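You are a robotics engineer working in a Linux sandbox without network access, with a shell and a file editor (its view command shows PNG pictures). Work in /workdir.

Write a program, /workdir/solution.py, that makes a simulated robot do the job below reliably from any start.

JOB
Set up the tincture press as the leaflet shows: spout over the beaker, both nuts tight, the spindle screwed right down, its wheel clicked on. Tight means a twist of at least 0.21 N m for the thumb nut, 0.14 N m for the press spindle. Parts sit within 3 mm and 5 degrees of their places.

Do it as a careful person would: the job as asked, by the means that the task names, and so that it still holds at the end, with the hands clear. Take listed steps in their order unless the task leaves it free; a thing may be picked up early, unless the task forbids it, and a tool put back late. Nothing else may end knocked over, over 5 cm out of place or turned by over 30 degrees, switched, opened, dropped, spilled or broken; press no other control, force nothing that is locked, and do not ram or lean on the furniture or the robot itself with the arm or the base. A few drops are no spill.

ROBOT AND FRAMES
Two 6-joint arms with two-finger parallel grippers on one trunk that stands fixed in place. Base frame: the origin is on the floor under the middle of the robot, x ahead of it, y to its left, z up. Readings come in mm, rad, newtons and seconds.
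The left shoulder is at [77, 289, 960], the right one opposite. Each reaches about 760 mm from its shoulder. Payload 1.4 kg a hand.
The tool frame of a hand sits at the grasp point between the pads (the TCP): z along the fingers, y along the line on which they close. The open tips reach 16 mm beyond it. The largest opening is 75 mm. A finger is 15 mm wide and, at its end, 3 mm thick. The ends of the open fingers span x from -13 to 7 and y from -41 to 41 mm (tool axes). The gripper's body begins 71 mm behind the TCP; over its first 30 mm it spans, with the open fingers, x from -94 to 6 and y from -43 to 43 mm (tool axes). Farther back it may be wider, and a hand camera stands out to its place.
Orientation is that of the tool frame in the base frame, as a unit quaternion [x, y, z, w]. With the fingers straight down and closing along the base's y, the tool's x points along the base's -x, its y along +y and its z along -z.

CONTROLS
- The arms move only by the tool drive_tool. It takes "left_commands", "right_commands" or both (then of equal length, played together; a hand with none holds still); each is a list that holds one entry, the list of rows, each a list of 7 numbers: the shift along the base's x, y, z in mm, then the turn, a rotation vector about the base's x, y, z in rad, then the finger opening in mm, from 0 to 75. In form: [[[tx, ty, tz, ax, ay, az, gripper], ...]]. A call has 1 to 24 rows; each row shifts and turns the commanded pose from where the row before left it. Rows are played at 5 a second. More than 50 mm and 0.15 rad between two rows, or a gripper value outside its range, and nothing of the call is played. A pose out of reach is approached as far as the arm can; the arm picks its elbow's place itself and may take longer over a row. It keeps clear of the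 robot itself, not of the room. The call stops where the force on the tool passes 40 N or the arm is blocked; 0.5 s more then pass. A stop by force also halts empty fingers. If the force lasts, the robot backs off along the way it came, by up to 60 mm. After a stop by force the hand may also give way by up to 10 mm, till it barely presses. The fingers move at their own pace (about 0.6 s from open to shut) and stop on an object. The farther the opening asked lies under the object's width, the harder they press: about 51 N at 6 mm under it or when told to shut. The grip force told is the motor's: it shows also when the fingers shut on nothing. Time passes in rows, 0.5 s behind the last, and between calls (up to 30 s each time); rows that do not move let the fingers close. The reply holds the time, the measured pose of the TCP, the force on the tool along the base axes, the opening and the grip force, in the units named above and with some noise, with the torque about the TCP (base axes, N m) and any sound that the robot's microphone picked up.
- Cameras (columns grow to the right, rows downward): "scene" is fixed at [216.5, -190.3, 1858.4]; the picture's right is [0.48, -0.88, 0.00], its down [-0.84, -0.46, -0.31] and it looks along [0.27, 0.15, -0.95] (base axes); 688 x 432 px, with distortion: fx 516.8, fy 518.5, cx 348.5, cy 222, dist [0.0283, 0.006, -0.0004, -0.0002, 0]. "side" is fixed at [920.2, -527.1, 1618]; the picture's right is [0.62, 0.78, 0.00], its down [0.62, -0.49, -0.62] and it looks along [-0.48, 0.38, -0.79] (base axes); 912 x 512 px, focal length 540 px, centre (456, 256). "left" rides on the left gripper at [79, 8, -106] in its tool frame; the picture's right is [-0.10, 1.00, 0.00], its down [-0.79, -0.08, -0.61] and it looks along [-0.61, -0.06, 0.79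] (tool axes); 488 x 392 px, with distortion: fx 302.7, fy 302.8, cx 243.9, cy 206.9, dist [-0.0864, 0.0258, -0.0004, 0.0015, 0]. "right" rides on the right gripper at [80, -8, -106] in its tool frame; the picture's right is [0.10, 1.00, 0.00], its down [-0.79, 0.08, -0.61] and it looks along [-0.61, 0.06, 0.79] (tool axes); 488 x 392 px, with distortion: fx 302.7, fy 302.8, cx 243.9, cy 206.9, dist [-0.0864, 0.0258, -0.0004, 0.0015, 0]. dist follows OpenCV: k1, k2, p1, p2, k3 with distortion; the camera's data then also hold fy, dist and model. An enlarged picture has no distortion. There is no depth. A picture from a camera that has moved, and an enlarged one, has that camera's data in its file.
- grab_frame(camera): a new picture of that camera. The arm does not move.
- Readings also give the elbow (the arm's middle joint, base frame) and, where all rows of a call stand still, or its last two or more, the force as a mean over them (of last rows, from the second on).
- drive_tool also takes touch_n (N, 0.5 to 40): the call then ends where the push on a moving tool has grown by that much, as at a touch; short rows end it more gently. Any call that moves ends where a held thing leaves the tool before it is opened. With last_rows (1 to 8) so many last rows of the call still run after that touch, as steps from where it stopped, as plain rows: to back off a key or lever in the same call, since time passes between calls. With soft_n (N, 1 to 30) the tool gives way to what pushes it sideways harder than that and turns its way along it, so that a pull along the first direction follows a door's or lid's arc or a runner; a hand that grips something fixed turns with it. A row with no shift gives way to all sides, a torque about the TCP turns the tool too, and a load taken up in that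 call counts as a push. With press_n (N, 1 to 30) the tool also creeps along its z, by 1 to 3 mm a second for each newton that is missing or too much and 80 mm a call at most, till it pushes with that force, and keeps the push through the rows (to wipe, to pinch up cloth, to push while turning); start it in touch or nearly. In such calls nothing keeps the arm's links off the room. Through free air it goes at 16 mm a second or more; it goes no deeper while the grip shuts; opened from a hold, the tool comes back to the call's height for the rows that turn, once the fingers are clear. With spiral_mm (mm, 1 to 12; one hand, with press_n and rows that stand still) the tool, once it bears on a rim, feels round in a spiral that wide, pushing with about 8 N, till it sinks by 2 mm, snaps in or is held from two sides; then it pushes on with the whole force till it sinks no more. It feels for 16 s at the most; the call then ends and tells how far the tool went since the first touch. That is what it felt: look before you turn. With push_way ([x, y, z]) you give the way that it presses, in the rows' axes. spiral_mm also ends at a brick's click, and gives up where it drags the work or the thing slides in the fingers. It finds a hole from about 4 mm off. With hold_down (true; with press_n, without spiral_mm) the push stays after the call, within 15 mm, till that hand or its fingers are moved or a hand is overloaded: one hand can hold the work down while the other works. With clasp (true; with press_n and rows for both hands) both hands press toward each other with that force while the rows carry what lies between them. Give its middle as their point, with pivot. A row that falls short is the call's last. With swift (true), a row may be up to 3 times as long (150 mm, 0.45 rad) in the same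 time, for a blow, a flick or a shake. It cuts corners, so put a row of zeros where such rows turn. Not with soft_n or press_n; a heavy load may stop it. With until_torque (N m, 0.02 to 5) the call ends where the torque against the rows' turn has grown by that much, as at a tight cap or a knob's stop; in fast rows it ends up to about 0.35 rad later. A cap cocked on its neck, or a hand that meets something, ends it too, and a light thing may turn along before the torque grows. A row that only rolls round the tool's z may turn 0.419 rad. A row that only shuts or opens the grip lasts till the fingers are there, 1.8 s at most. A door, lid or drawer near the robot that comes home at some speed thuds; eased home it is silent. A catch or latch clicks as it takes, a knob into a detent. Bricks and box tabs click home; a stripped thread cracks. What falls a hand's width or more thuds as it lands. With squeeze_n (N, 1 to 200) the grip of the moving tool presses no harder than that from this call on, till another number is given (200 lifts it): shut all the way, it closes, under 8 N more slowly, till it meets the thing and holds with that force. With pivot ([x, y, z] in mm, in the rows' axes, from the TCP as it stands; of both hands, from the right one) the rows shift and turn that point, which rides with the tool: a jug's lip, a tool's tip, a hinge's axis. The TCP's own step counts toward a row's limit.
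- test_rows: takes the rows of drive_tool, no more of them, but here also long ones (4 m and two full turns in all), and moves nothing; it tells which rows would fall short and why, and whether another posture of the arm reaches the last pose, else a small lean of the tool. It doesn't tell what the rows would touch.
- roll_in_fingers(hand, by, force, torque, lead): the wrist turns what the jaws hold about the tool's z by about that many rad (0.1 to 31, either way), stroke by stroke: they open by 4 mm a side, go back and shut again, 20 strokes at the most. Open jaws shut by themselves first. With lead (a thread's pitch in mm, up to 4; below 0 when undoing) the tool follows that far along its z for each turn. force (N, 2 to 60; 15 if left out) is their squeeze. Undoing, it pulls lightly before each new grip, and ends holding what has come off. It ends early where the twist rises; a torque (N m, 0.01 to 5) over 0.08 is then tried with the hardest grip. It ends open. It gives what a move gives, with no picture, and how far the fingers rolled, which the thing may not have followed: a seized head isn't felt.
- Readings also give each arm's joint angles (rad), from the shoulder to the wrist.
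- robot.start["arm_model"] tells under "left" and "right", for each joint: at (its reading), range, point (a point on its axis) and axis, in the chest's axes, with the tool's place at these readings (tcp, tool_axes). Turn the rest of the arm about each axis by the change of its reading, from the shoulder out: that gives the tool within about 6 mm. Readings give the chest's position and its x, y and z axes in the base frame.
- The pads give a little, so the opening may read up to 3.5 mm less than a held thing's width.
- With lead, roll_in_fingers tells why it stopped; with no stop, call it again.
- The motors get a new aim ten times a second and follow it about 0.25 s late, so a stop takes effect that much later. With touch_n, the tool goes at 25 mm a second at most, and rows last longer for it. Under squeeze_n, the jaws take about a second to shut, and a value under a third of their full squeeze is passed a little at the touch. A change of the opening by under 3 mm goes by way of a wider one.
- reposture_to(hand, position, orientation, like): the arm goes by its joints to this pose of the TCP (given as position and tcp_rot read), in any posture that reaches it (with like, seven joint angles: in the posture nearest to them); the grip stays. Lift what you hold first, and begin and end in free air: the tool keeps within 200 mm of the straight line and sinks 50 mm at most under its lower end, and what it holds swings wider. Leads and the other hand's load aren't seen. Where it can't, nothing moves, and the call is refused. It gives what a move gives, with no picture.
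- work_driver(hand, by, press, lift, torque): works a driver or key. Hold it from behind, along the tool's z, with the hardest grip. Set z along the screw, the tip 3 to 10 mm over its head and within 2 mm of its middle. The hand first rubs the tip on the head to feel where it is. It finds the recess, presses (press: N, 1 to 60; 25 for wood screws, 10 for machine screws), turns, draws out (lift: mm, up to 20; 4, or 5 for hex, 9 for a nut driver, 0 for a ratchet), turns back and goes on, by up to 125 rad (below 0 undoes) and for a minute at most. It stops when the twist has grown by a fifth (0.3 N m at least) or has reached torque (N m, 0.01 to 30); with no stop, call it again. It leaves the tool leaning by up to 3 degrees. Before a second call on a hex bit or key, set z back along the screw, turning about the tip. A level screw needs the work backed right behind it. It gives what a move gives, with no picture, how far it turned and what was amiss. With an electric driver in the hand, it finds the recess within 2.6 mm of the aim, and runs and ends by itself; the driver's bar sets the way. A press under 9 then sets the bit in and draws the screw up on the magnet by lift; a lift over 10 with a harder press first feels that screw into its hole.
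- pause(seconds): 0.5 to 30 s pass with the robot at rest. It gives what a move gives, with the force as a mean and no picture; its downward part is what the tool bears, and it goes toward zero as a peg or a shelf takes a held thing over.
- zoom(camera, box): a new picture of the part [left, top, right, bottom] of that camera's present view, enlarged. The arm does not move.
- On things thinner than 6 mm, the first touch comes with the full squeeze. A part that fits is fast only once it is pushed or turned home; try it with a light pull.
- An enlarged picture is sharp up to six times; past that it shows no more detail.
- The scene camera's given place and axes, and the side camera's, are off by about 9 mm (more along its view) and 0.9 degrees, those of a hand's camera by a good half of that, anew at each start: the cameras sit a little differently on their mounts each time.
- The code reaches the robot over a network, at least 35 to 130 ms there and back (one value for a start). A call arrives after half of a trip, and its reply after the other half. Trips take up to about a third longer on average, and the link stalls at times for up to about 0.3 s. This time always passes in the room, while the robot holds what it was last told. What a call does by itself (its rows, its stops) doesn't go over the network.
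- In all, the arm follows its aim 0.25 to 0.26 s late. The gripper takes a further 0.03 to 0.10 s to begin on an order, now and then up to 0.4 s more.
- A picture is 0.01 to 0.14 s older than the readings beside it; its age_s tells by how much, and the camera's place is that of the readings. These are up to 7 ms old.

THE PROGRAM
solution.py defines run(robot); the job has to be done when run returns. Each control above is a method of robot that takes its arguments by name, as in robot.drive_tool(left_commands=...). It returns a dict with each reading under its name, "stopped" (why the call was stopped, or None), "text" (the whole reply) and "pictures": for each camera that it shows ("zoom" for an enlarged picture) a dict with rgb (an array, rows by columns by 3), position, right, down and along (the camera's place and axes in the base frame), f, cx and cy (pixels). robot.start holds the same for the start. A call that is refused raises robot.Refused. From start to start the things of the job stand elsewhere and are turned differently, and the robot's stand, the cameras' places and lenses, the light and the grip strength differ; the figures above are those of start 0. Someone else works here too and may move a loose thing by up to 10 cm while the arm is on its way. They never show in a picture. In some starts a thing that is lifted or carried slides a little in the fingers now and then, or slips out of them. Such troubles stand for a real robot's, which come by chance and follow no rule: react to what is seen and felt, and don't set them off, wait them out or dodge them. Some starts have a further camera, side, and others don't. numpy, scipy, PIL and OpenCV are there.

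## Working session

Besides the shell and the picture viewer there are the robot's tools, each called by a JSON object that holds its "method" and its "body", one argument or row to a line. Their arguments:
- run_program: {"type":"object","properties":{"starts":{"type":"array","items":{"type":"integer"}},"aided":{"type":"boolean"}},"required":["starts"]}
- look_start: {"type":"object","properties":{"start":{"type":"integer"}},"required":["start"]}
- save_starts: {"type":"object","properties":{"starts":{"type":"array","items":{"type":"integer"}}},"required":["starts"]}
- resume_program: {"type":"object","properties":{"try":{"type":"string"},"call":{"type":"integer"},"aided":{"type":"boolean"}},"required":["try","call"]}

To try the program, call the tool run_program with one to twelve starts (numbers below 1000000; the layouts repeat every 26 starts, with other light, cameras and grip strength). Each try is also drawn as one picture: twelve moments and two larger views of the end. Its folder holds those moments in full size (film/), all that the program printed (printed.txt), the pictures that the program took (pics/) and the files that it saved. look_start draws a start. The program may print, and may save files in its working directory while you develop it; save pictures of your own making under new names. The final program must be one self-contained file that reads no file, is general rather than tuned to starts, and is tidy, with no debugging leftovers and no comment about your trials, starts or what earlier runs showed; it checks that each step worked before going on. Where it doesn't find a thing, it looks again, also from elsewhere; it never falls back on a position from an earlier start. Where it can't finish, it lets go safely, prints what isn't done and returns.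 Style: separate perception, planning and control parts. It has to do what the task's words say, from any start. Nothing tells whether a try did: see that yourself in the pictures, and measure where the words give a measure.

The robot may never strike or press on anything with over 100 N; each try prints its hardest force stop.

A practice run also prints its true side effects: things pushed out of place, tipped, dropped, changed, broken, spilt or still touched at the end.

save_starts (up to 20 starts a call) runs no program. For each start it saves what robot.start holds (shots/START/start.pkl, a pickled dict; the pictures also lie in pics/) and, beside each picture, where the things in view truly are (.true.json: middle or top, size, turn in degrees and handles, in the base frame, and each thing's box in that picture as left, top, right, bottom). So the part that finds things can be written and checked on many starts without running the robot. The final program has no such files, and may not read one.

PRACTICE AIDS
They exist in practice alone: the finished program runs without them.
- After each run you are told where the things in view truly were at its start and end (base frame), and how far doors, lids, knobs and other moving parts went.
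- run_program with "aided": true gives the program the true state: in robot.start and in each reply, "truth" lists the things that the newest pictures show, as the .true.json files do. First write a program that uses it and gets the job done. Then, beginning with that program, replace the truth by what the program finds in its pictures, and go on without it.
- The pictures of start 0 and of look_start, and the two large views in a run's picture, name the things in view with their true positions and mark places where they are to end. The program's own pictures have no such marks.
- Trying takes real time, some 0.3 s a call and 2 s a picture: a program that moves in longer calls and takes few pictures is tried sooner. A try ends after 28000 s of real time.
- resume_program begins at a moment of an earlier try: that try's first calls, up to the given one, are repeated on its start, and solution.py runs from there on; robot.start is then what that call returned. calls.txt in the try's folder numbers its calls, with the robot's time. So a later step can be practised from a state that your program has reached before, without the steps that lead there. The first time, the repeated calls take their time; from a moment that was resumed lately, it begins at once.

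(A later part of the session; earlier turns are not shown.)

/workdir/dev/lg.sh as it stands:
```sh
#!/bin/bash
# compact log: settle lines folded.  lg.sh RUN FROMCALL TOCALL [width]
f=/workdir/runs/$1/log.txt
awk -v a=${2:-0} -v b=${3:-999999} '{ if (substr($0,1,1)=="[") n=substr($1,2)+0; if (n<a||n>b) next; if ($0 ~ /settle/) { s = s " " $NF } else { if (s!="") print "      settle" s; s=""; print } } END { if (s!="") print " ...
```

View /tmp/m.png

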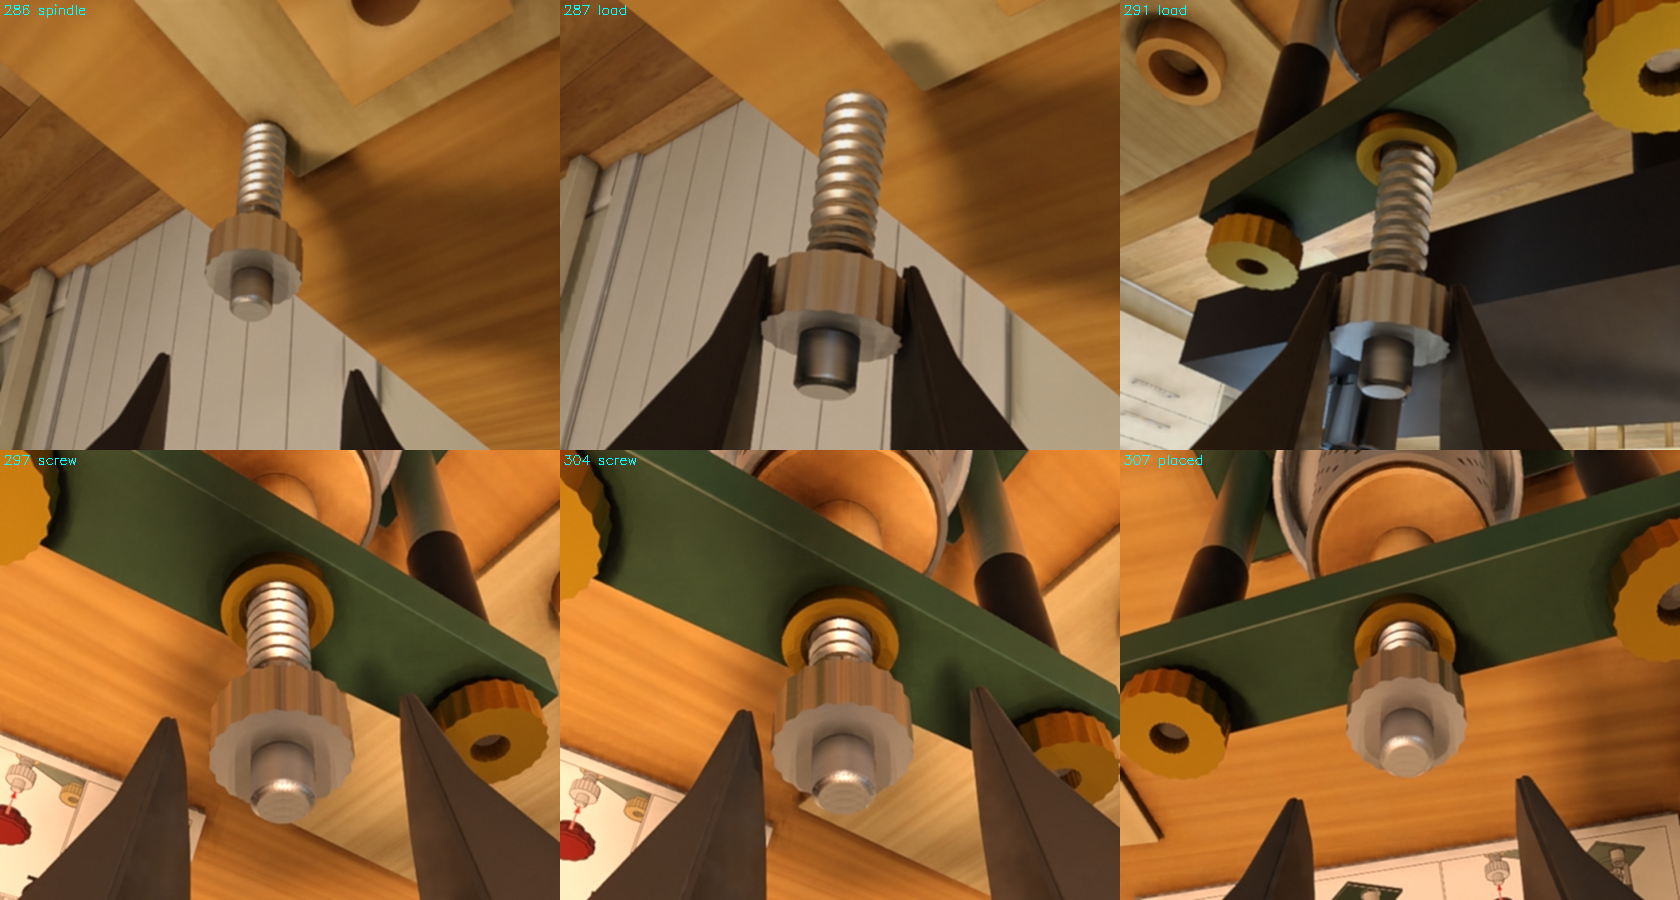

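```bash
cd /workdir; cat src/50_plan.py
```

```text
# ======================================================================================
# Planning: clearance, paths, grasps
# ======================================================================================

TRUNK = Thing('trunk', np.eye(4))
TRUNK_HULLS = [box_corners(*TRUNK.shape.boxes[0]), box_corners((-95, -35, 850), (-25, 35, 1520)),
               box_corners((-70, -75, 1440), (40, 75, 1520))]
FAR = 50.0


def clearance(things, centres, radii, floor_grace=0.0):
    """Least gap (FAR at most) between each set of balls and the things or the table."""
    radii = np.broadcast_to(radii, centres.shape[:-1])
    gaps = centres[..., 2] - radii - TABLE + floor_grace
    for thing in things:
        near = norm(centres - thing.middle, axis=-1) < thing.shape.radius + radii + FAR
        if near.any():
            gap = thing.shape.distance(apply(inverse(thing.pose), centres[near])) - radii[near]
            gaps[near] = np.minimum(gaps[near], gap + floor_grace * (thing.kind == 'board'))
    return np.minimum(gaps.min(-1), FAR)


def arm_clearance(model, q, things, opening, load=None, floor_grace=0.0):
    """Clearance of the hand, the forearm and a load (a thing in tool axes) for an array of joint angles."""
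    balls = hand_balls(opening)
    if load is not None:
        points = apply(load.pose, load.shape.creases(8.0)[0])
        balls = np.vstack([balls, np.c_[points, np.ones(len(points))]])
    centres, radii = model.balls(q)
    centres = np.concatenate([apply(model.tool(q), balls[:, :3]), centres], -2)
    return clearance(things, centres, np.r_[balls[:, 3], radii], floor_grace)


JOINT_SWEEP = np.array([450.0, 450.0, 350.0, 250.0, 200.0, 110.0])


def sweep(a, b):
    """A measure of the way between two postures, roughly in mm."""
    return norm((a - b) * JOINT_SWEEP, axis=-1)


def via_postures(model, start, goal):
    """Postures over, between and behind two others, through which a path may lead."""
    vias = []
    for q in (start, (start + goal) / 2, goal):
        tool = model.tool(q)
        inward = (place(model.root) - place(tool)) * [1, 1, 0]
        for rise, pull in itertools.product((0, 30, 60, 110, 170, 240), (0, 50, 120)):
            vias.append(model.joints(shift(*(rise * UP + pull * inward / norm(inward))) @ tool))
        for rise, back in itertools.product((0, 40), (40, 90)):
            vias.append(model.joints(shift(z=rise) @ tool @ shift(z=-back)))
        for posture in ((-0.2, 1.7, 1.3), (0.1, 1.2, 1.2), (-0.5, 1.6, 1.3), (-0.2, 1.3, 1.0)):
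            vias.append(np.r_[q[0], posture, np.pi / 2, q[5]])
    vias = np.array(vias)
    return vias[model.room(vias) > 0.03]


def plan_path(model, start, goal, gap_of, margin):
    """Joint angles to pass on the way to goal, so that gap_of stays over margin, or failing that over less."""
    ends = np.array([start, goal])
    end_places, end_gaps = place(model.tool(ends)), gap_of(ends)
    nodes = np.vstack([ends, via_postures(model, start, goal)])
    lengths = sweep(nodes[:, None], nodes) + 30

    @cache
    def kept(first, last):
        """The margin that the straight way between two nodes keeps; near the two ends less is asked."""
        a, b = nodes[first], nodes[last]
        q = a + (b - a) * np.linspace(0, 1, 2 + int(sweep(a, b) / 14))[:, None]
        away = norm(place(model.tool(q))[:, None] - end_places, axis=-1)
        gaps = gap_of(q)
        return gaps[gaps < (end_gaps - 2 + 0.2 * np.maximum(away - 15, 0)).min(1)].min(initial=FAR)

    if kept(0, 1) >= margin:
        return [goal]
    node_gaps = gap_of(nodes)
    for least in (margin, margin * 0.6, 8.0, 4.0):
        usable = {1, *np.flatnonzero(node_gaps >= min(least, end_gaps.min() + 3))}
        queue, done = [(0.0, 0.0, 0, ())], set()
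        while queue:
            _, length, node, route = heapq.heappop(queue)
            if node in done or (route and kept(route[-1], node) < least):
                continue
            if node == 1:
                return list(nodes[[*route[1:], 1]])
            done.add(node)
            for other in usable - done:
                total = length + lengths[node, other]
                heapq.heappush(queue, (total + lengths[other, 1] * (other != 1), total, other, (*route, node)))
    raise Setback('there is no free way for the arm')


def view_postures(model, target, things):
    """Free postures in which the hand's camera has a point in view, over the fingers."""
    away = target - place(model.root)
    yaw, roll, tilt, distance = np.random.default_rng(0).uniform((-1.5, -0.5, -0.2, 230), (1.5, 0.5, 1.1, 380),
                                                                 (3000, 4)).T
    tools = spin('z', np.arctan2(-away[1], -away[0]) + yaw) @ spin('x', roll) @ spin('y', np.pi + tilt)
    tools[:, :3, 3] = target - place(tools @ model.mount @ shift(0, -0.3 * distance, distance))
    q = model.joints(tools)
    q = q[model.room(q) > 0.12][:300]
    return q[arm_clearance(model, q, things, 75) >= FAR - 5] if len(q) else q


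def plan_view(models, target, things):
    """(side, posture) for the steepest look at a point on the table from not too near; or None."""
    views = [(side, q) for side, model in models.items() for q in view_postures(model, target, things)]

    def steepness(view):
        line = place(models[view[0]].tool(view[1]) @ models[view[0]].mount) - target
        return line[2] / norm(line) + norm(line) / 2000

    return max(views, key=steepness, default=None)


def plan_base_views(model, base, things, count):
    """Postures from which to look at the base, chosen so that they tell the most about the arm's errors."""
    q = view_postures(model, place(base @ SIGHT_POINT), things)
    if not len(q):
        return []
    load, slack = model.load(q), np.random.default_rng(0).choice([-1.0, 1.0], q.shape)
    seen = q, load, slack, inverse(model.tool(q + model.bias(load, slack)) @ model.mount) @ base
    columns = [sighting_errors(model.with_error(model.error + 0.01 * step), base, *seen) for step in FITTED]
    columns += [sighting_errors(model, base @ step, *seen) for step in (shift(x=0.25), shift(y=0.25), spin('z', 0.001))]
    jacobians = np.stack(columns, -1) * 100
    gains = np.swapaxes(jacobians, 1, 2) @ jacobians
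    known, chosen = np.eye(len(columns)), []
    for _ in range(min(count, len(q))):
        chosen.append(np.linalg.slogdet(known + gains)[1].argmax())
        known += gains[chosen[-1]]
    return list(q[chosen])


class Grip:
    """A way to hold a part: the tool's poses in the part's frame (alike by symmetry), and the width held."""

    def __init__(self, tools, width, cost):
        self.tools, self.width, self.cost = tools, width, cost


def symmetries(kind):
    return yaws(24 if SHAPES[kind].symmetric else 2 if kind == 'bar' else 1)


def pinch(depth, tilt):
    """The tool over a frame whose y is the closing line, with the pads' middle at depth below it."""
    return shift(z=-depth) @ spin('y', np.pi + tilt) @ shift(0.42 * depth - 2, 0, depth - FINGERTIP)


# For round parts: width, upper end of the zone to be held, and depth of the pads' middle below that.
ROUND_GRIPS = {'beaker': (44, 42, 8), 'strainer': (47, 23, 4), 'basket': (58, 56, 8), 'pouch': (47, 44, 7),
               'ram': (21.6, 34, 8), 'sleeve': (19.8, 58, 9), 'nut': (29.6, 16, 5.5), 'spindle': (27.4, 56.8, 5.5),
               'wheel': (55, 20, 5)}
TILTS = 0, 12, 24, 34, 45, -15, -30
FAR_TILTS = TILTS + (-45, -58)
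ALL_TILTS = FAR_TILTS + (55, 65, -70) + tuple(sign * tilt for tilt in range(80, 181, 14) for sign in (1, -1))


@cache
def grips(kind, tilts=TILTS):
    """The ways to hold a part that the hand's shape allows, with the hand at these tilts (degrees) to it."""
    if kind in ROUND_GRIPS:
        width, top, depth = ROUND_GRIPS[kind]
        sites = [(shift(z=top), depth, width, 0.0)]
    elif kind == 'bar':
        sites = [(shift(z=BAR_TOP), 5.5, 30, 0.0), (shift(z=BAR_TOP), 3.5, 30, 5.0)]
    else:
        sites = [(shift(0, -56, 22.2) @ spin('z', turn), 6, 18.6, 0.0) for turn in (np.pi / 2, -np.pi / 2)]
        sites += [(spin('z', np.radians(where)) @ shift(0, 41.25, 23) @ spin('z', turn), 5, 1.5, 2.0)
                  for where in (-105, -90, -75, -15, 0, 15, 75, 90, 105) for turn in (0, np.pi)]
    found = []
    for (site, depth, width, cost), tilt in itertools.product(sites, np.radians(tilts)):
        tool = site @ pinch(depth - 1.3 * (width < 5 and tilt < -0.3), tilt)
        balls = hand_balls(width + 10)
        if (SHAPES[kind].distance(apply(tool, balls[:, :3])) - balls[:, 3]).min() > 1:
            found.append(Grip(symmetries(kind) @ tool, width, cost))
    if kind == 'bar' and tilts != TILTS:
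        found += [Grip(symmetries(kind) @ bush_pinch(turn, tilt), 26, 8.0)
                  for turn in np.radians((60, 90, 120)) for tilt in np.radians((-20, -35, -48))]
    return found


def bush_pinch(turn, tilt):
    """The tool with the front corners of its fingertips down on the bar, on either side of the bush."""
    return shift(z=BAR_TOP + 1) @ spin('z', turn) @ spin('y', np.pi + tilt) @ shift(-4.5, 0, 0.5 - FINGERTIP)


def stance_costs(model, tools, things, opening, backs, strict=True):
    """Cost of bringing the tool to each pose along a straight way (infinite where it can't be done).

    backs holds the shift from each pose to the beginning of its way. A strict plan keeps some room
    in hand for what is measured later.
    """
    backs = np.broadcast_to(backs, tools[:, :3, 3].shape)
    q = model.joints(np.stack([shift(*(backs * part).T) @ tools for part in (0, 0.25, 0.55, 1)], 1))
    room = model.room(q).min(1)
    costs = np.full(len(tools), np.inf)
    ok = room > (0.05 if strict else 0.015)
    if ok.any():
        gap = arm_clearance(model, q[ok], things, opening, floor_grace=4.0).min(1)
        posture = 25 * np.maximum(0.2 - room[ok], 0) + 0.3 * q[ok, 0, 5] ** 2 + (q[ok, 0, 4] - np.pi / 2) ** 2
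        costs[ok] = np.where(gap > (1.5 if strict else -1), posture + 30 / np.maximum(gap, 1), np.inf)
    return costs


class Pick:
    """A grasp on a part where it stands: the tool in the part's frame, the way back from it, the opening."""

    def __init__(self, grip, tool, back, opening, cost):
        self.grip, self.tool, self.back, self.opening, self.cost = grip, tool, back, opening, cost


def best_pick(model, part, grip, things, near=None):
    """The cheapest way to take the part with this grip, if possible turned like the tool pose near; or None."""
    tools, best = part.pose @ grip.tools, None
    detours = 0.0 if near is None else 12 * norm(as_vector(inverse(near) @ tools)[:, :3], axis=1)
    upward, axial = np.tile(UP, (len(tools), 1)), -tools[:, :3, 2]
    for way, way_cost in ((upward, 0.0), (axial, 0.5)):
        backs = way * 45 / np.maximum(way[:, 2:], 0.6)
        for spare, spare_cost in ((18, 0.0), (9, 4.0)):
            opening = min(grip.width + spare, 75.0)
            costs = stance_costs(model, tools, things, opening, backs, near is None) + way_cost + spare_cost + detours
            k = costs.argmin()
            if costs[k] < (best.cost if best else np.inf):
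                best = Pick(grip, grip.tools[k], backs[k], opening, costs[k])
            if best and best.cost < way_cost + 6:
                return best
    return best


RELEASE_SPARE = 9.0


def best_put(model, kind, tool_in_part, width, goal, rise, things, strict=True):
    """The cheapest of the part's like poses at goal, reached from rise mm above: (cost, pose)."""
    poses = goal @ symmetries(kind)
    costs = stance_costs(model, poses @ tool_in_part, things, min(width + RELEASE_SPARE, 75), rise * UP, strict)
    return costs.min(), poses[costs.argmin()]


def best_stroke(model, tool_in_part, width, goal, rise, things):
    """The longest clockwise turn that the hand can give a part at goal: (pose at its beginning, angle)."""
    step = 2 * np.pi / 48
    poses = goal @ spin('z', -step * np.arange(48))
    free = stance_costs(model, poses @ tool_in_part, things, min(width + RELEASE_SPARE, 75), rise * UP) < np.inf
    lengths = [np.argmin(np.r_[np.roll(free, -first), False]) for first in range(48)]
    first, length = int(np.argmax(lengths)), max(lengths) - 1
    spare = max(0, length - 24) // 2
    return poses[(first + spare) % 48], max(0, min(length, 24)) * step


class Step:
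    """One part's place on the base, and how it gets there.

    entry: how far above its seat the part meets what it goes into; release: how far above its seat
    it is let go; torque and pitch: what makes it tight and its thread, if it is screwed.
    """

    def __init__(self, name, kind, seat, entry, release=0.0, torque=0.0, pitch=0.0):
        self.name, self.kind, self.seat = name, kind, shift(*seat)
        self.entry, self.release, self.torque, self.pitch = entry, release, torque, pitch


STEPS = [Step('beaker in its ring', 'beaker', (0, RING_Y, BEAKER_SEAT), 3.5),
         Step('strainer on the beaker', 'strainer', (0, RING_Y, 41.4), 14.6),
         Step('pan on the pedestal', 'pan', (0, POST_Y, PAN_SEAT), 5),
         Step('basket in the pan', 'basket', (0, POST_Y, 80), 10),
         Step('pouch in the basket', 'pouch', (0, POST_Y, 80), 56, release=31),
         Step('ram on the pouch', 'ram', (0, POST_Y, 124), 12),
         Step('first sleeve on its post', 'sleeve', (POST_X, POST_Y, SHOULDER), POST_TOP - SHOULDER),
         Step('second sleeve on its post', 'sleeve', (-POST_X, POST_Y, SHOULDER), POST_TOP - SHOULDER),
         Step('bar on the posts', 'bar', (0, POST_Y, BAR_SEAT), POST_TOP - BAR_SEAT),
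         Step('first nut tight', 'nut', (POST_X, POST_Y, BAR_SEAT + BAR_TOP), 11.4, torque=0.21, pitch=1.5),
         Step('second nut tight', 'nut', (-POST_X, POST_Y, BAR_SEAT + BAR_TOP), 11.4, torque=0.21, pitch=1.5),
         Step('spindle screwed down', 'spindle', (0, POST_Y, 158), 24.8, torque=0.14, pitch=2.0),
         Step('wheel clicked on', 'wheel', (0, POST_Y, 214.8), 10.2)]
HOVER = 12.0


def put_at(model, step, seat, tool_in_part, width, things, strict=True):
    """How the hand can do a step with this hold on the part: (cost, pose of the seated part, stroke's angle)."""
    goal, rise = shift(z=step.release) @ seat, step.entry - step.release + HOVER
    if step.torque:
        pose, stroke = best_stroke(model, tool_in_part, width, goal, rise, things)
        return (20 / stroke if stroke > (1.2 if strict else 0.8) else np.inf), pose, stroke
    cost, pose = best_put(model, step.kind, tool_in_part, width, goal, rise, things, strict)
    return cost, shift(z=-step.release) @ pose, 0.0


def finishing_grips(models, step, seat, things):
    """(cost, side, grip) for each way in which an arm can do a step."""
    found = []
    for (side, model), grip in itertools.product(models.items(), grips(step.kind)):
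        cost = put_at(model, step, seat, grip.tools[0], grip.width, things)[0]
        if cost < np.inf:
            found.append((cost + grip.cost + tilt_cost(grip.tools[0]), side, grip))
    return cheapest_first(found)


def cheapest_first(entries):
    return sorted(entries, key=lambda entry: entry[0])


def cheapest_pick(models, part, choices, things):
    """Of the choices (cost, side, grip), the one that is cheapest with its pick: (cost, side, pick) or None."""
    best = None
    for cost, side, grip in choices:
        if best and cost + 0.6 >= best[0]:
            break
        pick = best_pick(models[side], part, grip, things)
        if pick and (best is None or cost + pick.cost < best[0]):
            best = cost + pick.cost, side, pick
    return best


FOOTPRINTS = {'bar': [(x, 0, 21) for x in range(-66, 67, 22)], 'pan': [(0, 0, 42), (0, -54, 16)]}


def free_places(part, things):
    """Level places on and between the boards with room for the part, as poses, and the gap round each."""
    usual = part.shape.spread if upright(part) else part.shape.radius
    circles = np.array(FOOTPRINTS.get(part.kind, [(0, 0, usual)]), float)
    turns = yaws(1 if part.shape.symmetric else 12, 2 * np.pi / len(symmetries(part.kind)))
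    frame = workplace(things)
    poses = (shift(*grid(frame, (-420, -150), (420, 250), 15).T)[:, None] @ turns).reshape(-1, 4, 4)
    centres, radii = apply(poses, circles * [1, 1, 0]), circles[:, 2]
    level = (abs(apply(inverse(frame), centres)[..., :2] - [0, 50]) + radii[:, None] < [440, 210]).all((1, 2))
    for board in (thing for thing in things if thing.kind == 'board'):
        inside = ([125, 160] - abs(apply(inverse(board.pose), centres)[..., :2])).min(-1)
        poses[inside[:, 0] > 0, 2, 3] = BOARD_TOP
        level &= (inside > 0.7 * radii + 6).all(1) | (inside < -radii - 12).all(1)
    poses, centres = poses[level], centres[level]
    others = [thing for thing in things if thing.kind != 'board']
    gaps = np.min([clearance(others, centres + height * UP, radii, np.inf) for height in (12, 40)], 0)
    return poses[gaps > 14], gaps[gaps > 14]


def possible_picks(models, part, tilts, things):
    """(cost, side, pick) for each way in which an arm can take the part where it is."""
    picks = [(side, best_pick(model, part, grip, things))
             for side, model in models.items() for grip in grips(part.kind, tilts)]
    return cheapest_first((pick.cost + pick.grip.cost + tilt_cost(part.pose @ pick.tool), side, pick)
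                          for side, pick in picks if pick)


def tilt_cost(tool):
    return 3 * (np.pi - lean(tool)) ** 2 + (tool[..., 2, 0] < -0.01)


def handy_places(models, sides, part, things, allowed=None):
    """(cost, pose) for places to set a part down within easy reach of these arms: the best first, each unlike."""
    poses, gaps = free_places(part, things)
    spots = place(poses)
    costs = 100 / gaps + norm(spots - part.middle, axis=1) / 400
    for side in sides:
        costs += (np.maximum(abs(norm((spots - place(models[side].root))[:, :2], axis=1) - 380) - 60, 0) / 60) ** 2
    if allowed and len(spots):
        costs[~allowed(spots)] = np.inf
    while costs.min(initial=np.inf) < np.inf:
        k = costs.argmin()
        yield costs[k], poses[k]
        costs[(norm(spots - spots[k], axis=1) < 50) & (abs(wrap(heading(poses) - heading(poses[k]))) < 0.1)] = np.inf


class Transfer:
    """Taking a part that has the pose start with a pick, and setting it down in the pose end."""

    def __init__(self, cost, side, pick, start, end):
        self.cost, self.side, self.pick, self.start, self.end = cost, side, pick, start, end


def transfers(models, part, picks, sides, things, allowed=None):
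    """Ways to set the part down upright where it is handy for these arms, the likeliest first."""
    tries = 20 if part.shape.symmetric else 120
    for _, (price, pose) in zip(range(tries), handy_places(models, sides, part, things, allowed)):
        cost, side, pick = cheapest_first(
            (cost + best_put(models[side], part.kind, pick.tool, pick.grip.width, pose, 20, things)[0], side, pick)
            for cost, side, pick in picks)[0]
        if cost < np.inf:
            yield Transfer(cost + price, side, pick, part.pose, pose)


def plan_regrasp(models, part, finishers, things, allowed=None, hops=2):
    """The first of up to so many transfers after which a finishing grip can take the part; or None."""
    picks, ways, stages = possible_picks(models, part, FAR_TILTS, things), [], []
    for picker, finisher in itertools.product(models, models):
        own = [entry for entry in picks if entry[1] == picker]
        if own and any(entry[1] == finisher for entry in finishers):
            enough = len(ways) + (2 if part.shape.symmetric else 6)
            for way in transfers(models, part, own, (picker, finisher), things, allowed):
                second = cheapest_pick(models, Thing(part.kind, way.end), finishers, things)
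                (ways if second else stages).append(way)
                way.cost += second[0] if second else 0
                if len(ways) == enough:
                    break
    if not ways and hops > 1:
        stages = sorted(stages, key=lambda way: way.cost)[:12]
        return next((way for way in stages if plan_regrasp(models, Thing(part.kind, way.end), finishers, things,
                                                           allowed, hops - 1)), None)
    return min(ways, key=lambda way: way.cost, default=None)


def turning_transfers(models, part, picks, angle, things):
    """Ways to set a part down so that it leans by angle, the cheapest first."""
    ways = []
    poses = resting_poses(part.kind, angle, yaws(24))
    poses = np.concatenate([poses, poses @ spin('z', np.pi)])
    for side, model in models.items():
        for _, (price, spot) in zip(range(3), handy_places(models, [side], part, things)):
            for cost, _, pick in (entry for entry in picks if entry[1] == side):
                tools = spot @ poses @ pick.grip.tools[0]
                costs = stance_costs(model, tools, things, min(pick.grip.width + RELEASE_SPARE, 75), 20 * UP)
                costs += cost + price + tilt_cost(tools)
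                ways += [Transfer(costs[k], side, pick, part.pose, spot @ poses[k])
                         for k in np.flatnonzero(costs < np.inf)]
    return sorted(ways, key=lambda way: way.cost)


def plan_righting(models, part, things, hops=2):
    """A transfer after which a fallen part is more upright, or lies so that it can be made so; or None.

    A squat part may be let go still leaning a little: it falls flat by itself.
    """
    variants = [part, reversed_part(part)] if part.kind in REVERSIBLE else [part]
    picks = [possible_picks(models, variant, ALL_TILTS, things) for variant in variants]
    present = lean(levelled(part))
    leeways = (0, 10, 20) if part.shape.height < 1.5 * part.shape.spread else (0,)

    def ways_to(angle):
        return sorted((way for variant, own in zip(variants, picks)
                       for way in turning_transfers(models, variant, own, angle, things)), key=lambda way: way.cost)

    for target, leeway in itertools.product(np.radians(RESTS[part.kind]), np.radians(leeways)):
        if target < present - 0.1 and (ways := ways_to(target + leeway)):
            return ways[0]
    tried = []
    for way in ways_to(present) if hops > 1 else ():
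        if len(tried) < 14 and all(norm(as_vector(inverse(pose) @ way.end) / ([0.6] * 3 + [90] * 3)) > 1
                                   for pose in tried):
            tried.append(way.end)
            if plan_righting(models, Thing(part.kind, way.end), things, hops - 1):
                return way
    return None


# ======================================================================================
# Planning: a better place for the base
# ======================================================================================

# Points of the base, and how far from a shoulder they may be for the hand to work there at ease.
WORK_POINTS = np.array([(POST_X, POST_Y, 0), (-POST_X, POST_Y, 0), (0, POST_Y, 0), (0, RING_Y, 0)])
EASY_REACH = np.array([435, 435, 405, 480])
PLATE_OUTLINE = np.array([(x, y, 6) for x in np.linspace(-88, 88, 9) for y in np.linspace(-69, 69, 7)
                          if abs(x) == 88 or abs(y) == 69])
TRAILING_LENGTH, NEAREST_TO_EDGE = 250.0, -200.0
POST_GRIP_HEIGHT, POST_OPENING = 82.0, 45.0


def awkwardness(models, base):
    """How far outside easy reach the work on a base with this pose lies."""
    points = apply(base, WORK_POINTS)
    radii = np.array([norm((points - place(model.root))[..., :2], axis=-1) for model in models.values()])
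    return (((np.maximum(radii - EASY_REACH, 0) + np.maximum(270 - radii, 0)) / 30) ** 2).min(0).sum(-1)


def trail(base, post, way, count=8):
    """The base's poses while one of its posts is pulled along a straight way: it swings in behind that post."""
    poses = [base]
    for _ in range(count):
        point = place(poses[-1], post)
        lead = (point - place(poses[-1])) * [1, 1, 0]
        turn = np.cross(lead / norm(lead), way / count) / TRAILING_LENGTH
        poses.append(shift(*way / count) @ turned_about(point, turn) @ poses[-1])
    return np.array(poses)


def plate_gaps(poses, thing):
    """The gap between a thing and the base's plate in each of the poses."""
    if thing.shape.radius > 150:
        points = apply(inverse(thing.pose) @ poses, PLATE_OUTLINE).reshape(-1, 3)
        return thing.shape.distance(points).reshape(len(poses), -1).min(1)
    beyond = abs(apply(inverse(poses) @ thing.pose, thing.shape.skin[::4])[..., :2]) - [88, 69]
    return norm(np.maximum(beyond, 0), axis=-1).min(1)


def clear_of_plate(poses, margin, spots):
    beyond = abs(apply(inverse(poses), spots)[..., :2]) - [88, 69]
    return norm(np.maximum(beyond, 0), axis=-1).min(0) > margin


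class Pull:
    """A way to drag the base: the tool's pose at a post, its shift, poses that the base may take, parts in its way."""

    def __init__(self, side, tool, post, way, poses, blockers):
        self.side, self.tool, self.post, self.way, self.poses, self.blockers = side, tool, post, way, poses, blockers
        self.back = -55 * tool[:3, 2] + 10 * UP
        self.end = poses[8] #DBG


def post_holds(models, base, post, way, things):
    """(cost, side, tool) of the best hold on a post for a pull, or None."""
    tools = np.concatenate([shift(*place(base.pose, post) + POST_GRIP_HEIGHT * UP) @ yaws(24)
                            @ spin('y', np.pi + tilt) @ shift(2, 0, -6) for tilt in np.radians((50, 62, -50, -62))])
    holds = []
    for side, model in models.items():
        costs = stance_costs(model, tools, things + [base], POST_OPENING, 10 * UP - 55 * tools[:, :3, 2])
        usable = np.flatnonzero(costs < np.inf)
        for share in (0.5, 1.0) if len(usable) else ():
            costs[usable] += stance_costs(model, shift(*way * share) @ tools[usable], things, POST_OPENING,
                                          (25 * way / norm(way)) if share == 1 else -way / 2)
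        holds.append((costs.min(), side, tools[costs.argmin()]))
    best = cheapest_first(holds)[0]
    return best if best[0] < np.inf else None


def plan_pull(models, base, things, parts):
    """The best pull that makes the base less awkward, or None; the parts may be cleared away for it."""
    fixed = [thing for thing in things if thing not in parts and thing is not base]
    to_workplace, present, pulls = inverse(workplace(things)), awkwardness(models, base.pose), []
    for post, length, turn in itertools.product(WORK_POINTS[:2], range(40, 221, 20), yaws(24)):
        way = length * turn[:3, 0]
        poses = trail(base.pose, post, way)
        cost = awkwardness(models, poses[-1])
        poses = np.concatenate([poses, [shift(*way / 2) @ base.pose, shift(*way) @ base.pose]])
        if cost > 0.7 * present or apply(to_workplace @ poses, PLATE_OUTLINE)[..., 1].min() < NEAREST_TO_EDGE:
            continue
        gaps = np.array([plate_gaps(poses, thing) for thing in fixed if thing.kind in ('board', 'leaflet')])
        if (gaps.min(1) > np.minimum(14, gaps[:, 0] - 2)).all():
            blockers = [part for part in parts if (gap := plate_gaps(poses, part)).min() < min(20, gap[0] - 2)]
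            pulls.append((cost + length / 100 + 1.5 * len(blockers), post, way, poses, blockers))
    best = None
    for attempt, (cost, post, way, poses, blockers) in enumerate(cheapest_first(pulls)):
        if attempt > 60 or (best and cost > best[0] - 1):
            break
        hold = post_holds(models, base, post, way, [thing for thing in things if thing not in (base, *blockers)])
        if hold and (best is None or cost + hold[0] / 4 < best[0]):
            best = cost + hold[0] / 4, Pull(hold[1], hold[2], post, way, poses, blockers)
```

```bash
cd /workdir; grep -n "DONE\|SETBACK\|STOP\|TROUBLE\|drag\|transfer" runs/024_start13/log.txt | cut -c1-220; echo; grep -n "DONE\|SETBACK\|STOP\|TROUBLE\|drag\|transfer" runs/024_start52/log.txt | cut -c1-220
```

```text
22:[55 t150 r318] transfer bar to [365.4 419.9 748. ] lean 0.00
35:[76 t207 r397] drag left [-84.9 -84.9   0. ] from [470.8  29.3 740. ] 175.54 to [409.6 -30.5 740. ] 148.35
38:[81 t222 r414] dragged [44.1 35.5  6.4] [15.1  3.9 -4.7]
57:[106 t289 r504] drag right [-56.6 -56.6   0. ] from [455.3  11.6 740. ] 163.24 to [395.8 -32.9 740. ] 172.95
60:[111 t309 r527] dragged [ 2.1 -9.5  3.7] [ 12.1  11.  -14. ]
106:[169 t423 r686] DONE beaker in its ring TRUE [408, 15, 775] [754, 796] y152 t0 want [400.3  11.5 775. ] #41
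143:[207 t466 r766] DONE strainer on the beaker TRUE [407, 16, 793] [782, 805] y-99 t0 want [400.4  11.5 792.9] #59
170:[236 t500 r825] DONE pan on the pedestal TRUE [409, -43, 822] [810, 833] y-178 t0 want [400.7 -46.8 821.5] #71
265:[333 t626 r1051] DONE basket in the pan TRUE [409, -55, 848] [820, 876] y65 t0 want [400.8 -59.1 848. ] #107
309:[380 t679 r1140] DONE pouch in the basket TRUE [410, -54, 842] [820, 864] y78 t0 want [400.8 -59.1 842. ] #125
331:[406 t718 r1200] DONE ram on the pouch TRUE [409, -54, 881] [864, 898] y19 t0 want [400.9 -59.1 881. ] #137
418:[488 t831 r1456] SETBACK the sleeve does not go in
534:[610 t973 r1732] DONE first sleeve on its post TRUE [343, -56, 873] [844, 902] y146 t0 want [334.5 -59.5 872.8] #220
536:[610 t973 r1736] transfer sleeve to [ 627.2 -337.2  740. ] lean 0.00
610:[696 t1084 r1947] DONE second sleeve on its post TRUE [476, -54, 873] [844, 902] y142 t180 want [467.1 -58.6 872.8] #247
638:[728 t1133 r2053] DONE bar on the posts TRUE [410, -55, 912] [902, 923] y1 t0 want [400.8 -59.1 912.3] #259
767:[897 t1432 r2640] STOP drive_tool stopped in row 22 (right hand): the torque grew by the amount asked; the commanded pose is now the measured one
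768:[897 t1432 r2640] TROUBLE stopped in row 22 (right hand): the torque grew by the amount asked; the commanded pose is now the measured one
780:[911 t1444 r2666] DONE first nut tight TRUE [344, -56, 926] [918, 934] y50 t0 want [334.5 -59.5 926.7] #310
816:[946 t1490 r2752] STOP drive_tool stopped in row 17 (right hand): the torque grew by the amount asked; the commanded pose is now the measured one
817:[946 t1490 r2752] TROUBLE stopped in row 17 (right hand): the torque grew by the amount asked; the commanded pose is now the measured one
819:[947 t1492 r2755] STOP drive_tool stopped in row 2 (right hand): the force on the tool passed its limit at 40 N (the readings are from after the stop); the commanded pose is now the measured one
820:[947 t1492 r2755] TROUBLE stops so far: 1, the hardest at 40 N | stopped in row 2 (right hand): the force on the tool passed its limit at 40 N (the readings are from after the stop); the commanded pose is now the mea
821:[947 t1492 r2755] SETBACK the right arm was stopped: stopped in row 2 (right hand): the force on the tool passed its limit at 40 N (the readings are from after the stop); the commanded pose is now the measured one
823:[949 t1496 r2769] STOP drive_tool stopped in row 14 (right hand): the held thing left the tool; the commanded pose is now the measured one
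824:[949 t1496 r2769] TROUBLE stops so far: 1, the hardest at 40 N | stopped in row 14 (right hand): the held thing left the tool; the commanded pose is now the measured one
829:[961 t1514 r2796] SETBACK the press is not as expected
834:[973 t1535 r2824] SETBACK the press is not as expected
839:[985 t1556 r2851] SETBACK the press is not as expected
844:[997 t1578 r2879] SETBACK the press is not as expected
849:[1009 t1600 r2909] SETBACK the press is not as expected
854:[1021 t1622 r2940] SETBACK the press is not as expected
859:[1033 t1642 r2969] SETBACK the press is not as expected

38:[71 t136 r353] transfer basket to [468.7 318.3 748. ] lean 0.00
41:[74 t171 r367] SETBACK the basket is not where it was
57:[91 t180 r427] transfer pouch to [469.1 303.3 748. ] lean 0.00
68:[107 t230 r466] SETBACK the basket cannot be moved out of the way
85:[123 t238 r531] SETBACK the basket cannot be moved out of the way
102:[138 t238 r595] SETBACK the basket cannot be moved out of the way
119:[153 t238 r654] SETBACK the basket cannot be moved out of the way
136:[168 t238 r714] SETBACK the basket cannot be moved out of the way
153:[183 t238 r778] SETBACK the basket cannot be moved out of the way
170:[198 t238 r822] SETBACK the basket cannot be moved out of the way
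196:[226 t433 r867] DONE beaker in its ring TRUE [501, -14, 775] [754, 796] y84 t0 want [504.1 -15.1 775. ] #54
220:[251 t461 r913] DONE strainer on the beaker TRUE [504, -16, 793] [782, 805] y-111 t0 want [504.2 -15.1 792.9] #66
222:[251 t461 r915] transfer pan to [570.7 381.2 748. ] lean 0.00
225:[253 t470 r924] SETBACK the pan cannot be taken as planned
240:[269 t477 r981] transfer pan to [570.7 381.2 748. ] lean 0.00
243:[272 t511 r992] SETBACK the pan cannot be taken as planned
260:[291 t552 r1064] SETBACK the pan cannot be taken as planned
275:[307 t560 r1124] transfer pan to [570.7 381.2 748. ] lean 0.00
279:[313 t603 r1147] SETBACK the pan cannot be taken as planned
296:[333 t641 r1213] SETBACK the pan cannot be taken as planned
311:[350 t649 r1277] transfer pan to [570.7 381.2 748. ] lean 0.00
326:[369 t704 r1329] SETBACK the pan cannot be taken as planned
341:[386 t713 r1398] transfer pan to [570.7 381.2 748. ] lean 0.00
389:[446 t822 r1535] DONE pan on the pedestal TRUE [557, -4, 822] [810, 833] y-80 t0 want [561.8  -6.3 821.5] #116
391:[446 t822 r1535] SETBACK the basket is out of reach
404:[463 t832 r1587] SETBACK the basket is out of reach
422:[513 t966 r1810] transfer basket to [571.1 366.2 748. ] lean 0.00
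425:[515 t975 r1820] SETBACK the basket is not where it was
443:[567 t1084 r2021] transfer basket to [571.1 366.2 748. ] lean 0.00
446:[569 t1094 r2029] SETBACK the basket is not where it was
464:[621 t1214 r2236] transfer basket to [571.1 366.2 748. ] lean 0.00
468:[625 t1224 r2246] SETBACK the basket is not where it was
486:[677 t1334 r2446] transfer basket to [571.1 366.2 748. ] lean 0.00
494:[685 t1352 r2467] SETBACK the fingers missed the basket
513:[738 t1464 r2677] transfer basket to [571.1 366.2 748. ] lean 0.00
517:[742 t1472 r2685] SETBACK the basket is not where it was
535:[794 t1589 r2869] transfer basket to [571.1 366.2 748. ] lean 0.00
539:[798 t1600 r2879] SETBACK the basket is not where it was
```

```bash
cd /workdir; dev/lg.sh 024_start13 0 111 170 | cut -c1-170 | grep -v " check [a-z]* [0-9.]* \[" ; echo ......; dev/lg.sh 024_start13 728 790;  echo ......; dev/lg.sh 024_start13 885 961
```

```text
[11 t9] camera scene [23.2 10.7 0. 0. 0. -17.6]
[11 t9] found beaker 0.88 [521. 353. 769.] l0 basket 0.83 [418. 192. 768.] l0 sleeve 0.82 [282. -246. 777.] l0 ram 0.81 [313. 113. 757.] l0 nut 0.78 [326. -189. 756.] l0 
[15 t42] mount left 0.94 [2.9 0.6 4.5 -4.3 -2.8 1.8]
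[17 t48] sight left 0.60 [-5.5 3.4 -19.9 -3.8 5. -10.1] #1
[20 t57] sight left 0.59 [8.6 9.3 5.9 -3.1 0.8 3.] #2
[23 t66] sight left 0.64 [-7.9 -2.3 -1.4 -3.2 -5.9 -2.5] #3
[26 t75] sight left 0.59 [-8.5 -8.2 -1.2 -1. -0.1 1.5] #4
[28 t78] sight left 0.54 [4.5 1.9 -1.9 -0.7 0.5 2.4] #5
[30 t81] sight left 0.61 [-3.9 2.9 7.9 -0.8 -0.1 -1.6] #6
[33 t92] sight left 0.57 [6. 7. 8. -3.3 1.8 -0.8] #7
[33 t92] cal left [0.2, 9.9, -13.5, 9.3, -17.4, 19.0, 0.0, 0.8, 1.5, 10.0, 4.8, 0.0, 2.3, 0.0, 0.0, 0.0, 0.4, 1.3, 0.2, -1.3, 0.0, 1.2, -0.0, -1.4, 9.6, -9.7, 0.0, -0.3, 
[37 t95] mount right 0.96 [-2. -6.6 -3.4 -1. 1.5 5.6]
[40 t106] sight right 0.63 [19. 81.7 21.9 -8.6 -5.2 3.7] #8
[42 t110] sight right 0.65 [-11.2 3.2 -6.3 -1.6 -8. -0.9] #9
[45 t119] sight right 0.58 [-1.3 0.9 0. 1.8 -0.6 0.5] #10
[48 t129] sight right 0.57 [-4.3 -5.4 0.8 2.5 0.7 -1.2] #11
[50 t132] sight right 0.64 [-3.4 3.6 0.4 -1. -0.8 0.3] #12
[53 t147] sight right 0.64 [2.7 4.1 -0.5 1.6 -0.5 0.9] #13
[55 t150] sight right 0.60 [-1.9 -2.6 -5.6 -0.3 -0. 0.6] #14
[55 t150] cal right [-22.9, -6.4, 1.2, 61.6, -15.0, 27.5, 0.0, 0.7, 1.3, 8.3, 6.2, 0.0, 2.5, 0.0, 0.0, 0.0, 1.1, 1.1, 0.4, -0.1, 0.0, 0.2, 0.1, 0.0, -1.5, 1.4, 0.0, 3.5, 
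[55 t150] CHECKPOINT surveyed 55
[55 t150] transfer bar to [365.4 419.9 748.] lean 0.00
[57 t167] take bar left cost 5.87 tilt -15.00 open 48 back [-11.9 1.4 45.]
[60 t178] inspect bar 0.78 shift [-1. 2.5 -0.7] at [417.8 -87.5 750.] lean 0.45 TRUE [428, -85, 750] [740, 761] y-7 t0 #15
[62 t181] between 0.78 [-5.8 3.5 -0.4 1. 1.4 0.1]
 settle 2.82 1.41 2.27 1.72 1.10
[67 t187] width 29.60 30
[69 t188] load 0.74 [2.2 -1. -0.7 -0.6 -0.1 -1.1] w 29.60 #16
[72 t203] load 0.75 [2.1 -4.5 -3.4 -0.2 -0.2 0.5] w 29.60 #17
[73 t204] down [360.7 417.7 763.] [11.1 -8.8 3.6 3. 4.4 4.5]
[76 t207] drag left [-84.9 -84.9 0.] from [470.8 29.3 740.] 175.54 to [409.6 -30.5 740.] 148.35
[78 t212] press 0.59 drift [2. 8.8 5. 0.5 -2.1 -2.3] ['#18']
[80 t216] post width 17.40
[81 t222] dragged [44.1 35.5 6.4] [15.1 3.9 -4.7]
[95 t249] sight left 0.62 [-1.6 -7. -0.7 1.4 -0.5 0.8] #20
[98 t259] sight left 0.64 [-4. 1. 3. -1. -1.1 1.1] #21
[103 t276] sight right 0.62 [-0.5 -5.5 7.4 1.3 0.6 -2.9] #22
[106 t289] sight right 0.65 [3.7 -1.9 -3. -0.4 1.2 -0.9] #23
[106 t289] drag right [-56.6 -56.6 0.] from [455.3 11.6 740.] 163.24 to [395.8 -32.9 740.] 172.95
[108 t299] press 0.60 drift [7.4 -1.9 1.3 -1.5 0.1 0.8] ['#24']
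[110 t304] post width 17.70
[111 t309] dragged [2.1 -9.5 3.7] [12.1 11. -14.]
......
[728 t1133] DONE bar on the posts TRUE [410, -55, 912] [902, 923] y1 t0 want [400.8 -59.1 912.3] #259
[728 t1133] CHECKPOINT bar 728
[730 t1142] take nut right cost 3.39 tilt -0.00 open 47.60 back [0. 0. 45.]
[733 t1155] inspect nut 0.64 shift [-0.1 2.7 -0.2] at [235. -48.9 747.7] lean 1.48 TRUE [245, -49, 748] [740, 756] y142 t0 #260
[735 t1157] between 0.65 [-11.5 5.8 0.3 -1.2 0.4 1.1]
 settle 2.11 1.03 1.48 2.61 2.21 2.31
[742 t1164] width 28.60 29.60
[744 t1165] load 0.60 [0.5 -2. 0.1 -0.2 0.3 -0.5] w 28.60 #261
[744 t1165] bring 6.37 3.14
[746 t1171] load 0.46 [-5. 9.7 0.3 -0.2 -0. 0.4] w 28.60 #262
[747 t1171] press 0.64 drift [0.4 -1.6 -2. -0.5 -0.5 0.9] ['#263', '#264']
 settle 2.91 1.69 2.41 2.77 2.67 2.02
[754 t1179] hover [14.8 -19.2 -24.4 -0.1 0.6 14.5]
[755 t1181] entered [21.7 -12.2 -27.8 -1.3 -1.6 10.1]
[756 t1181] load 0.45 [-2.9 3. 0.1 0. 0. -0.1] w 28.60 #265
[757 t1181] press 0.65 drift [2.5 -3.6 0.3 -0.1 -0.3 0.5] ['#266', '#267']
[757 t1181] on thread [18.5 -6.2 -30.1 -1.8 -1.8 10.5]
[759 t1183] load 0.47 [-0.7 -8.4 0.1 -0.3 -0. 0.4] w 28.60 #268
[760 t1183] press 0.63 drift [1.9 -3.2 -0.5 -1. 0. 1.6] ['#269', '#270']
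 settle 3.05 1.40 1.77 2.93 2.01 0.84
[767 t1191] hover [12.2 -36.9 -17.2 -1.5 -2.3 14.9]
[768 t1192] entered [24.6 -25.6 -22.3 -3.6 -4. 9.1]
[769 t1192] load 0.46 [-0.9 4.2 0.1 0.2 0. -0.2] w 28.60 #271
[770 t1192] press 0.66 drift [3.4 -3.2 -0.4 -0.5 -0.1 0.5] ['#272', '#273']
[770 t1192] on thread [19.9 -22.6 -22.5 -4.3 -4. 10.4]
[772 t1195] load 0.49 [0.2 -5.9 -0.1 -0.2 -0. 0.3] w 28.60 #274
[773 t1195] press 0.63 drift [-0.3 -1. -0.2 -0.2 -0.2 1.7] ['#275', '#276']
 settle 3.40 3.40 2.96 2.20 1.00 1.10
[780 t1203] hover [18.4 -24.8 -37.4 -0.1 -0.9 14.5]
[781 t1205] entered [27. -16.8 -43.3 -1.8 -3.6 9.2]
[782 t1205] load 0.46 [-1.6 2.3 0.1 -0. 0. -0.] w 28.60 #277
[783 t1205] press 0.64 drift [2.3 -4.2 -1.1 -0.3 -0.2 0.8] ['#278', '#279']
[783 t1205] on thread [23.2 -11.1 -42.4 -1.7 -3.5 10.2]
[785 t1207] load 0.49 [0.6 1.1 -0.1 0.1 -0. -0.1] w 28.60 #280
[786 t1207] press 0.65 drift [1.4 -2.1 -1. -0.9 -0.4 1.1] ['#281', '#282']
 settle 1.56 1.00 2.07 2.57
......
[887 t1404] seen 0.50 [9.6 -2.4 -0.1 0.1 0.1 1.8] height 1.80 TRUE [344, -56, 927] [919, 935] y32 t0 #305
 settle 3.85 1.57
[891 t1416] stroke True [6.4 8.7 -3.2 -0.1 -0.1 -0.5] [5.3 5.8 1.2] Mz 0.13 lag6 12.3 28.90
[894 t1420] seen 0.48 [13.8 -0.3 -0.5 -0.2 0.2 1.1] height 1.03 TRUE [344, -56, 927] [919, 935] y-148 t0 #306
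 settle 2.42 0.74
[897 t1432] STOP drive_tool stopped in row 22 (right hand): the torque grew by the amount asked; the commanded pose is now the measured one
[897 t1432] TROUBLE stopped in row 22 (right hand): the torque grew by the amount asked; the commanded pose is now the measured one
[897 t1432] stroke False [-1. -2.8 -343.1 -1.9 0.5 0.5] [-2. -0.6 -0.4] Mz -0.09 lag6 0.0 29.20
[897 t1432] creep at height 1.06
[899 t1434] creep 25 turned 4 lag6 25 Mz 0.18 [5.4 2.9 2.3] []
[900 t1435] creep 50 turned 16 lag6 39 Mz 0.22 [4.5 3.7 0.7] []
[901 t1436] creep 75 turned 32 lag6 46 Mz 0.32 [9. 4.8 2.6] []
[902 t1437] creep 100 turned 56 lag6 47 Mz 0.34 [-0.1 0.2 0.9] []
[903 t1438] creep 125 turned 75 lag6 54 Mz 0.29 [3.9 3.7 1.7] []
[904 t1440] creep 150 turned 106 lag6 48 Mz 0.34 [5.6 4.6 1.9] []
[905 t1441] creep 175 turned 118 lag6 60 Mz 0.41 [4.6 3.3 0.8] []
[910 t1444] press 0.54 drift [3.3 -0.4 -6. 0.7 -0.4 2.] ['#307', '#308']
[910 t1444] placed 0.58 [-16.7 13.7 -0.2 -1.3 0. -1.9] TRUE [344, -56, 926] [918, 934] y50 t0 #309
[911 t1444] DONE first nut tight TRUE [344, -56, 926] [918, 934] y50 t0 want [334.5 -59.5 926.7] #310
[911 t1444] CHECKPOINT nut 911
[911 t1444] take nut right cost 3.91 tilt -15.00 open 47.60 back [0. 0. 45.]
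[913 t1448] inspect nut 0.59 shift [0.6 0.4 1.6] at [324.2 -195.6 757.5] lean 0.27 TRUE [335, -192, 756] [748, 764] y81 t0 #311
[915 t1450] between 0.58 [-3.6 2.1 0.4 0. 0.6 -0.]
 settle 1.16 0.54
[917 t1453] width 28.50 29.60
[919 t1454] load 0.54 [-3. 0. 0.8 -0.4 0.1 0.] w 28.50 #312
[919 t1454] bring 8.49 2.36
[921 t1458] load 0.55 [-0.7 -7.3 0.2 -0.2 0. 0.2] w 28.50 #313
[922 t1458] press 0.46 drift [6.4 5.3 -5.9 -0.7 2.2 1.5] ['#314', '#315']
 settle 5.89 0.87 1.71 1.63 1.50 2.17
[929 t1467] hover [-16.5 -26. 119.8 -1.1 0.9 11.]
[930 t1468] entered [-17.9 -28. 129.6 -1.2 1.1 9.8]
[931 t1468] load 0.57 [0.3 0.6 -0.1 -0.1 0. 0.2] w 28.50 #316
[932 t1468] press 0.61 drift [3.7 3.5 -0.8 0.6 0.6 -0.1] ['#317', '#318']
[932 t1468] on thread [-15.8 -26.1 124.5 -2.4 2.7 11.2]
[934 t1471] load 0.54 [2.6 -11.3 -0.7 -0.4 0. 0.5] w 28.50 #319
[935 t1471] press 0.59 drift [5.5 5.2 0.2 0.6 0.8 0.5] ['#320', '#321']
 settle 2.91 2.33 2.32 2.36 2.38 2.37
[942 t1480] hover [-21.5 -32.2 -67.2 0.6 -0.3 9.6]
[943 t1482] entered [-20.9 -36.1 -67.3 1. -0.2 8.]
[944 t1482] load 0.56 [-15.6 1.5 4. -0.5 0. 0.1] w 28.70 #322
[945 t1482] press 0.59 drift [4.5 4.4 0.8 0.4 -0.1 0.3] ['#323', '#324']
[945 t1482] on thread [-6.6 -26.4 -67.7 1.4 1.1 8.2]
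[946 t1490] STOP drive_tool stopped in row 17 (right hand): the torque grew by the amount asked; the commanded pose is now the measured one
[946 t1490] TROUBLE stopped in row 17 (right hand): the torque grew by the amount asked; the commanded pose is now the measured one
[946 t1490] stroke False [-20. -24.4 -59.7 -5.4 1.6 -2.8] [7.1 5. 5.2] Mz 0.08 lag6 0.0 28.70
[947 t1492] STOP drive_tool stopped in row 2 (right hand): the force on the tool passed its limit at 40 N (the readings are from after the stop); the commanded pose is now the measured one
[947 t1492] TROUBLE stops so far: 1, the hardest at 40 N | stopped in row 2 (right hand): the force on the tool passed its limit at 40 N (the readings are from after the stop); the commanded pose is n
[947 t1492] SETBACK the right arm was stopped: stopped in row 2 (right hand): the force on the tool passed its limit at 40 N (the readings are from after the stop); the commanded pose is now the measu
[948 t1492] load 0.51 [-0.2 17.3 -0.2 -0.8 0.2 0.9] w 28.70 #325
[949 t1496] STOP drive_tool stopped in row 14 (right hand): the held thing left the tool; the commanded pose is now the measured one
[949 t1496] TROUBLE stops so far: 1, the hardest at 40 N | stopped in row 14 (right hand): the held thing left the tool; the commanded pose is now the measured one
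[957 t1501] check spindle 0.67 [-0.1 -2.2 -0.]
[957 t1501] check wheel 0.58 [-0.1 -0.2 -0.1]
[957 t1501] check press 0.11 [0.1 -0.1 721.1 -20.8 131. -0.] #326
[961 t1514] press 0.05 drift [1.5 0.2 0.2 1.2 12.6 10.3] ['#327', '#328']
[961 t1514] SETBACK the press is not as expected
```

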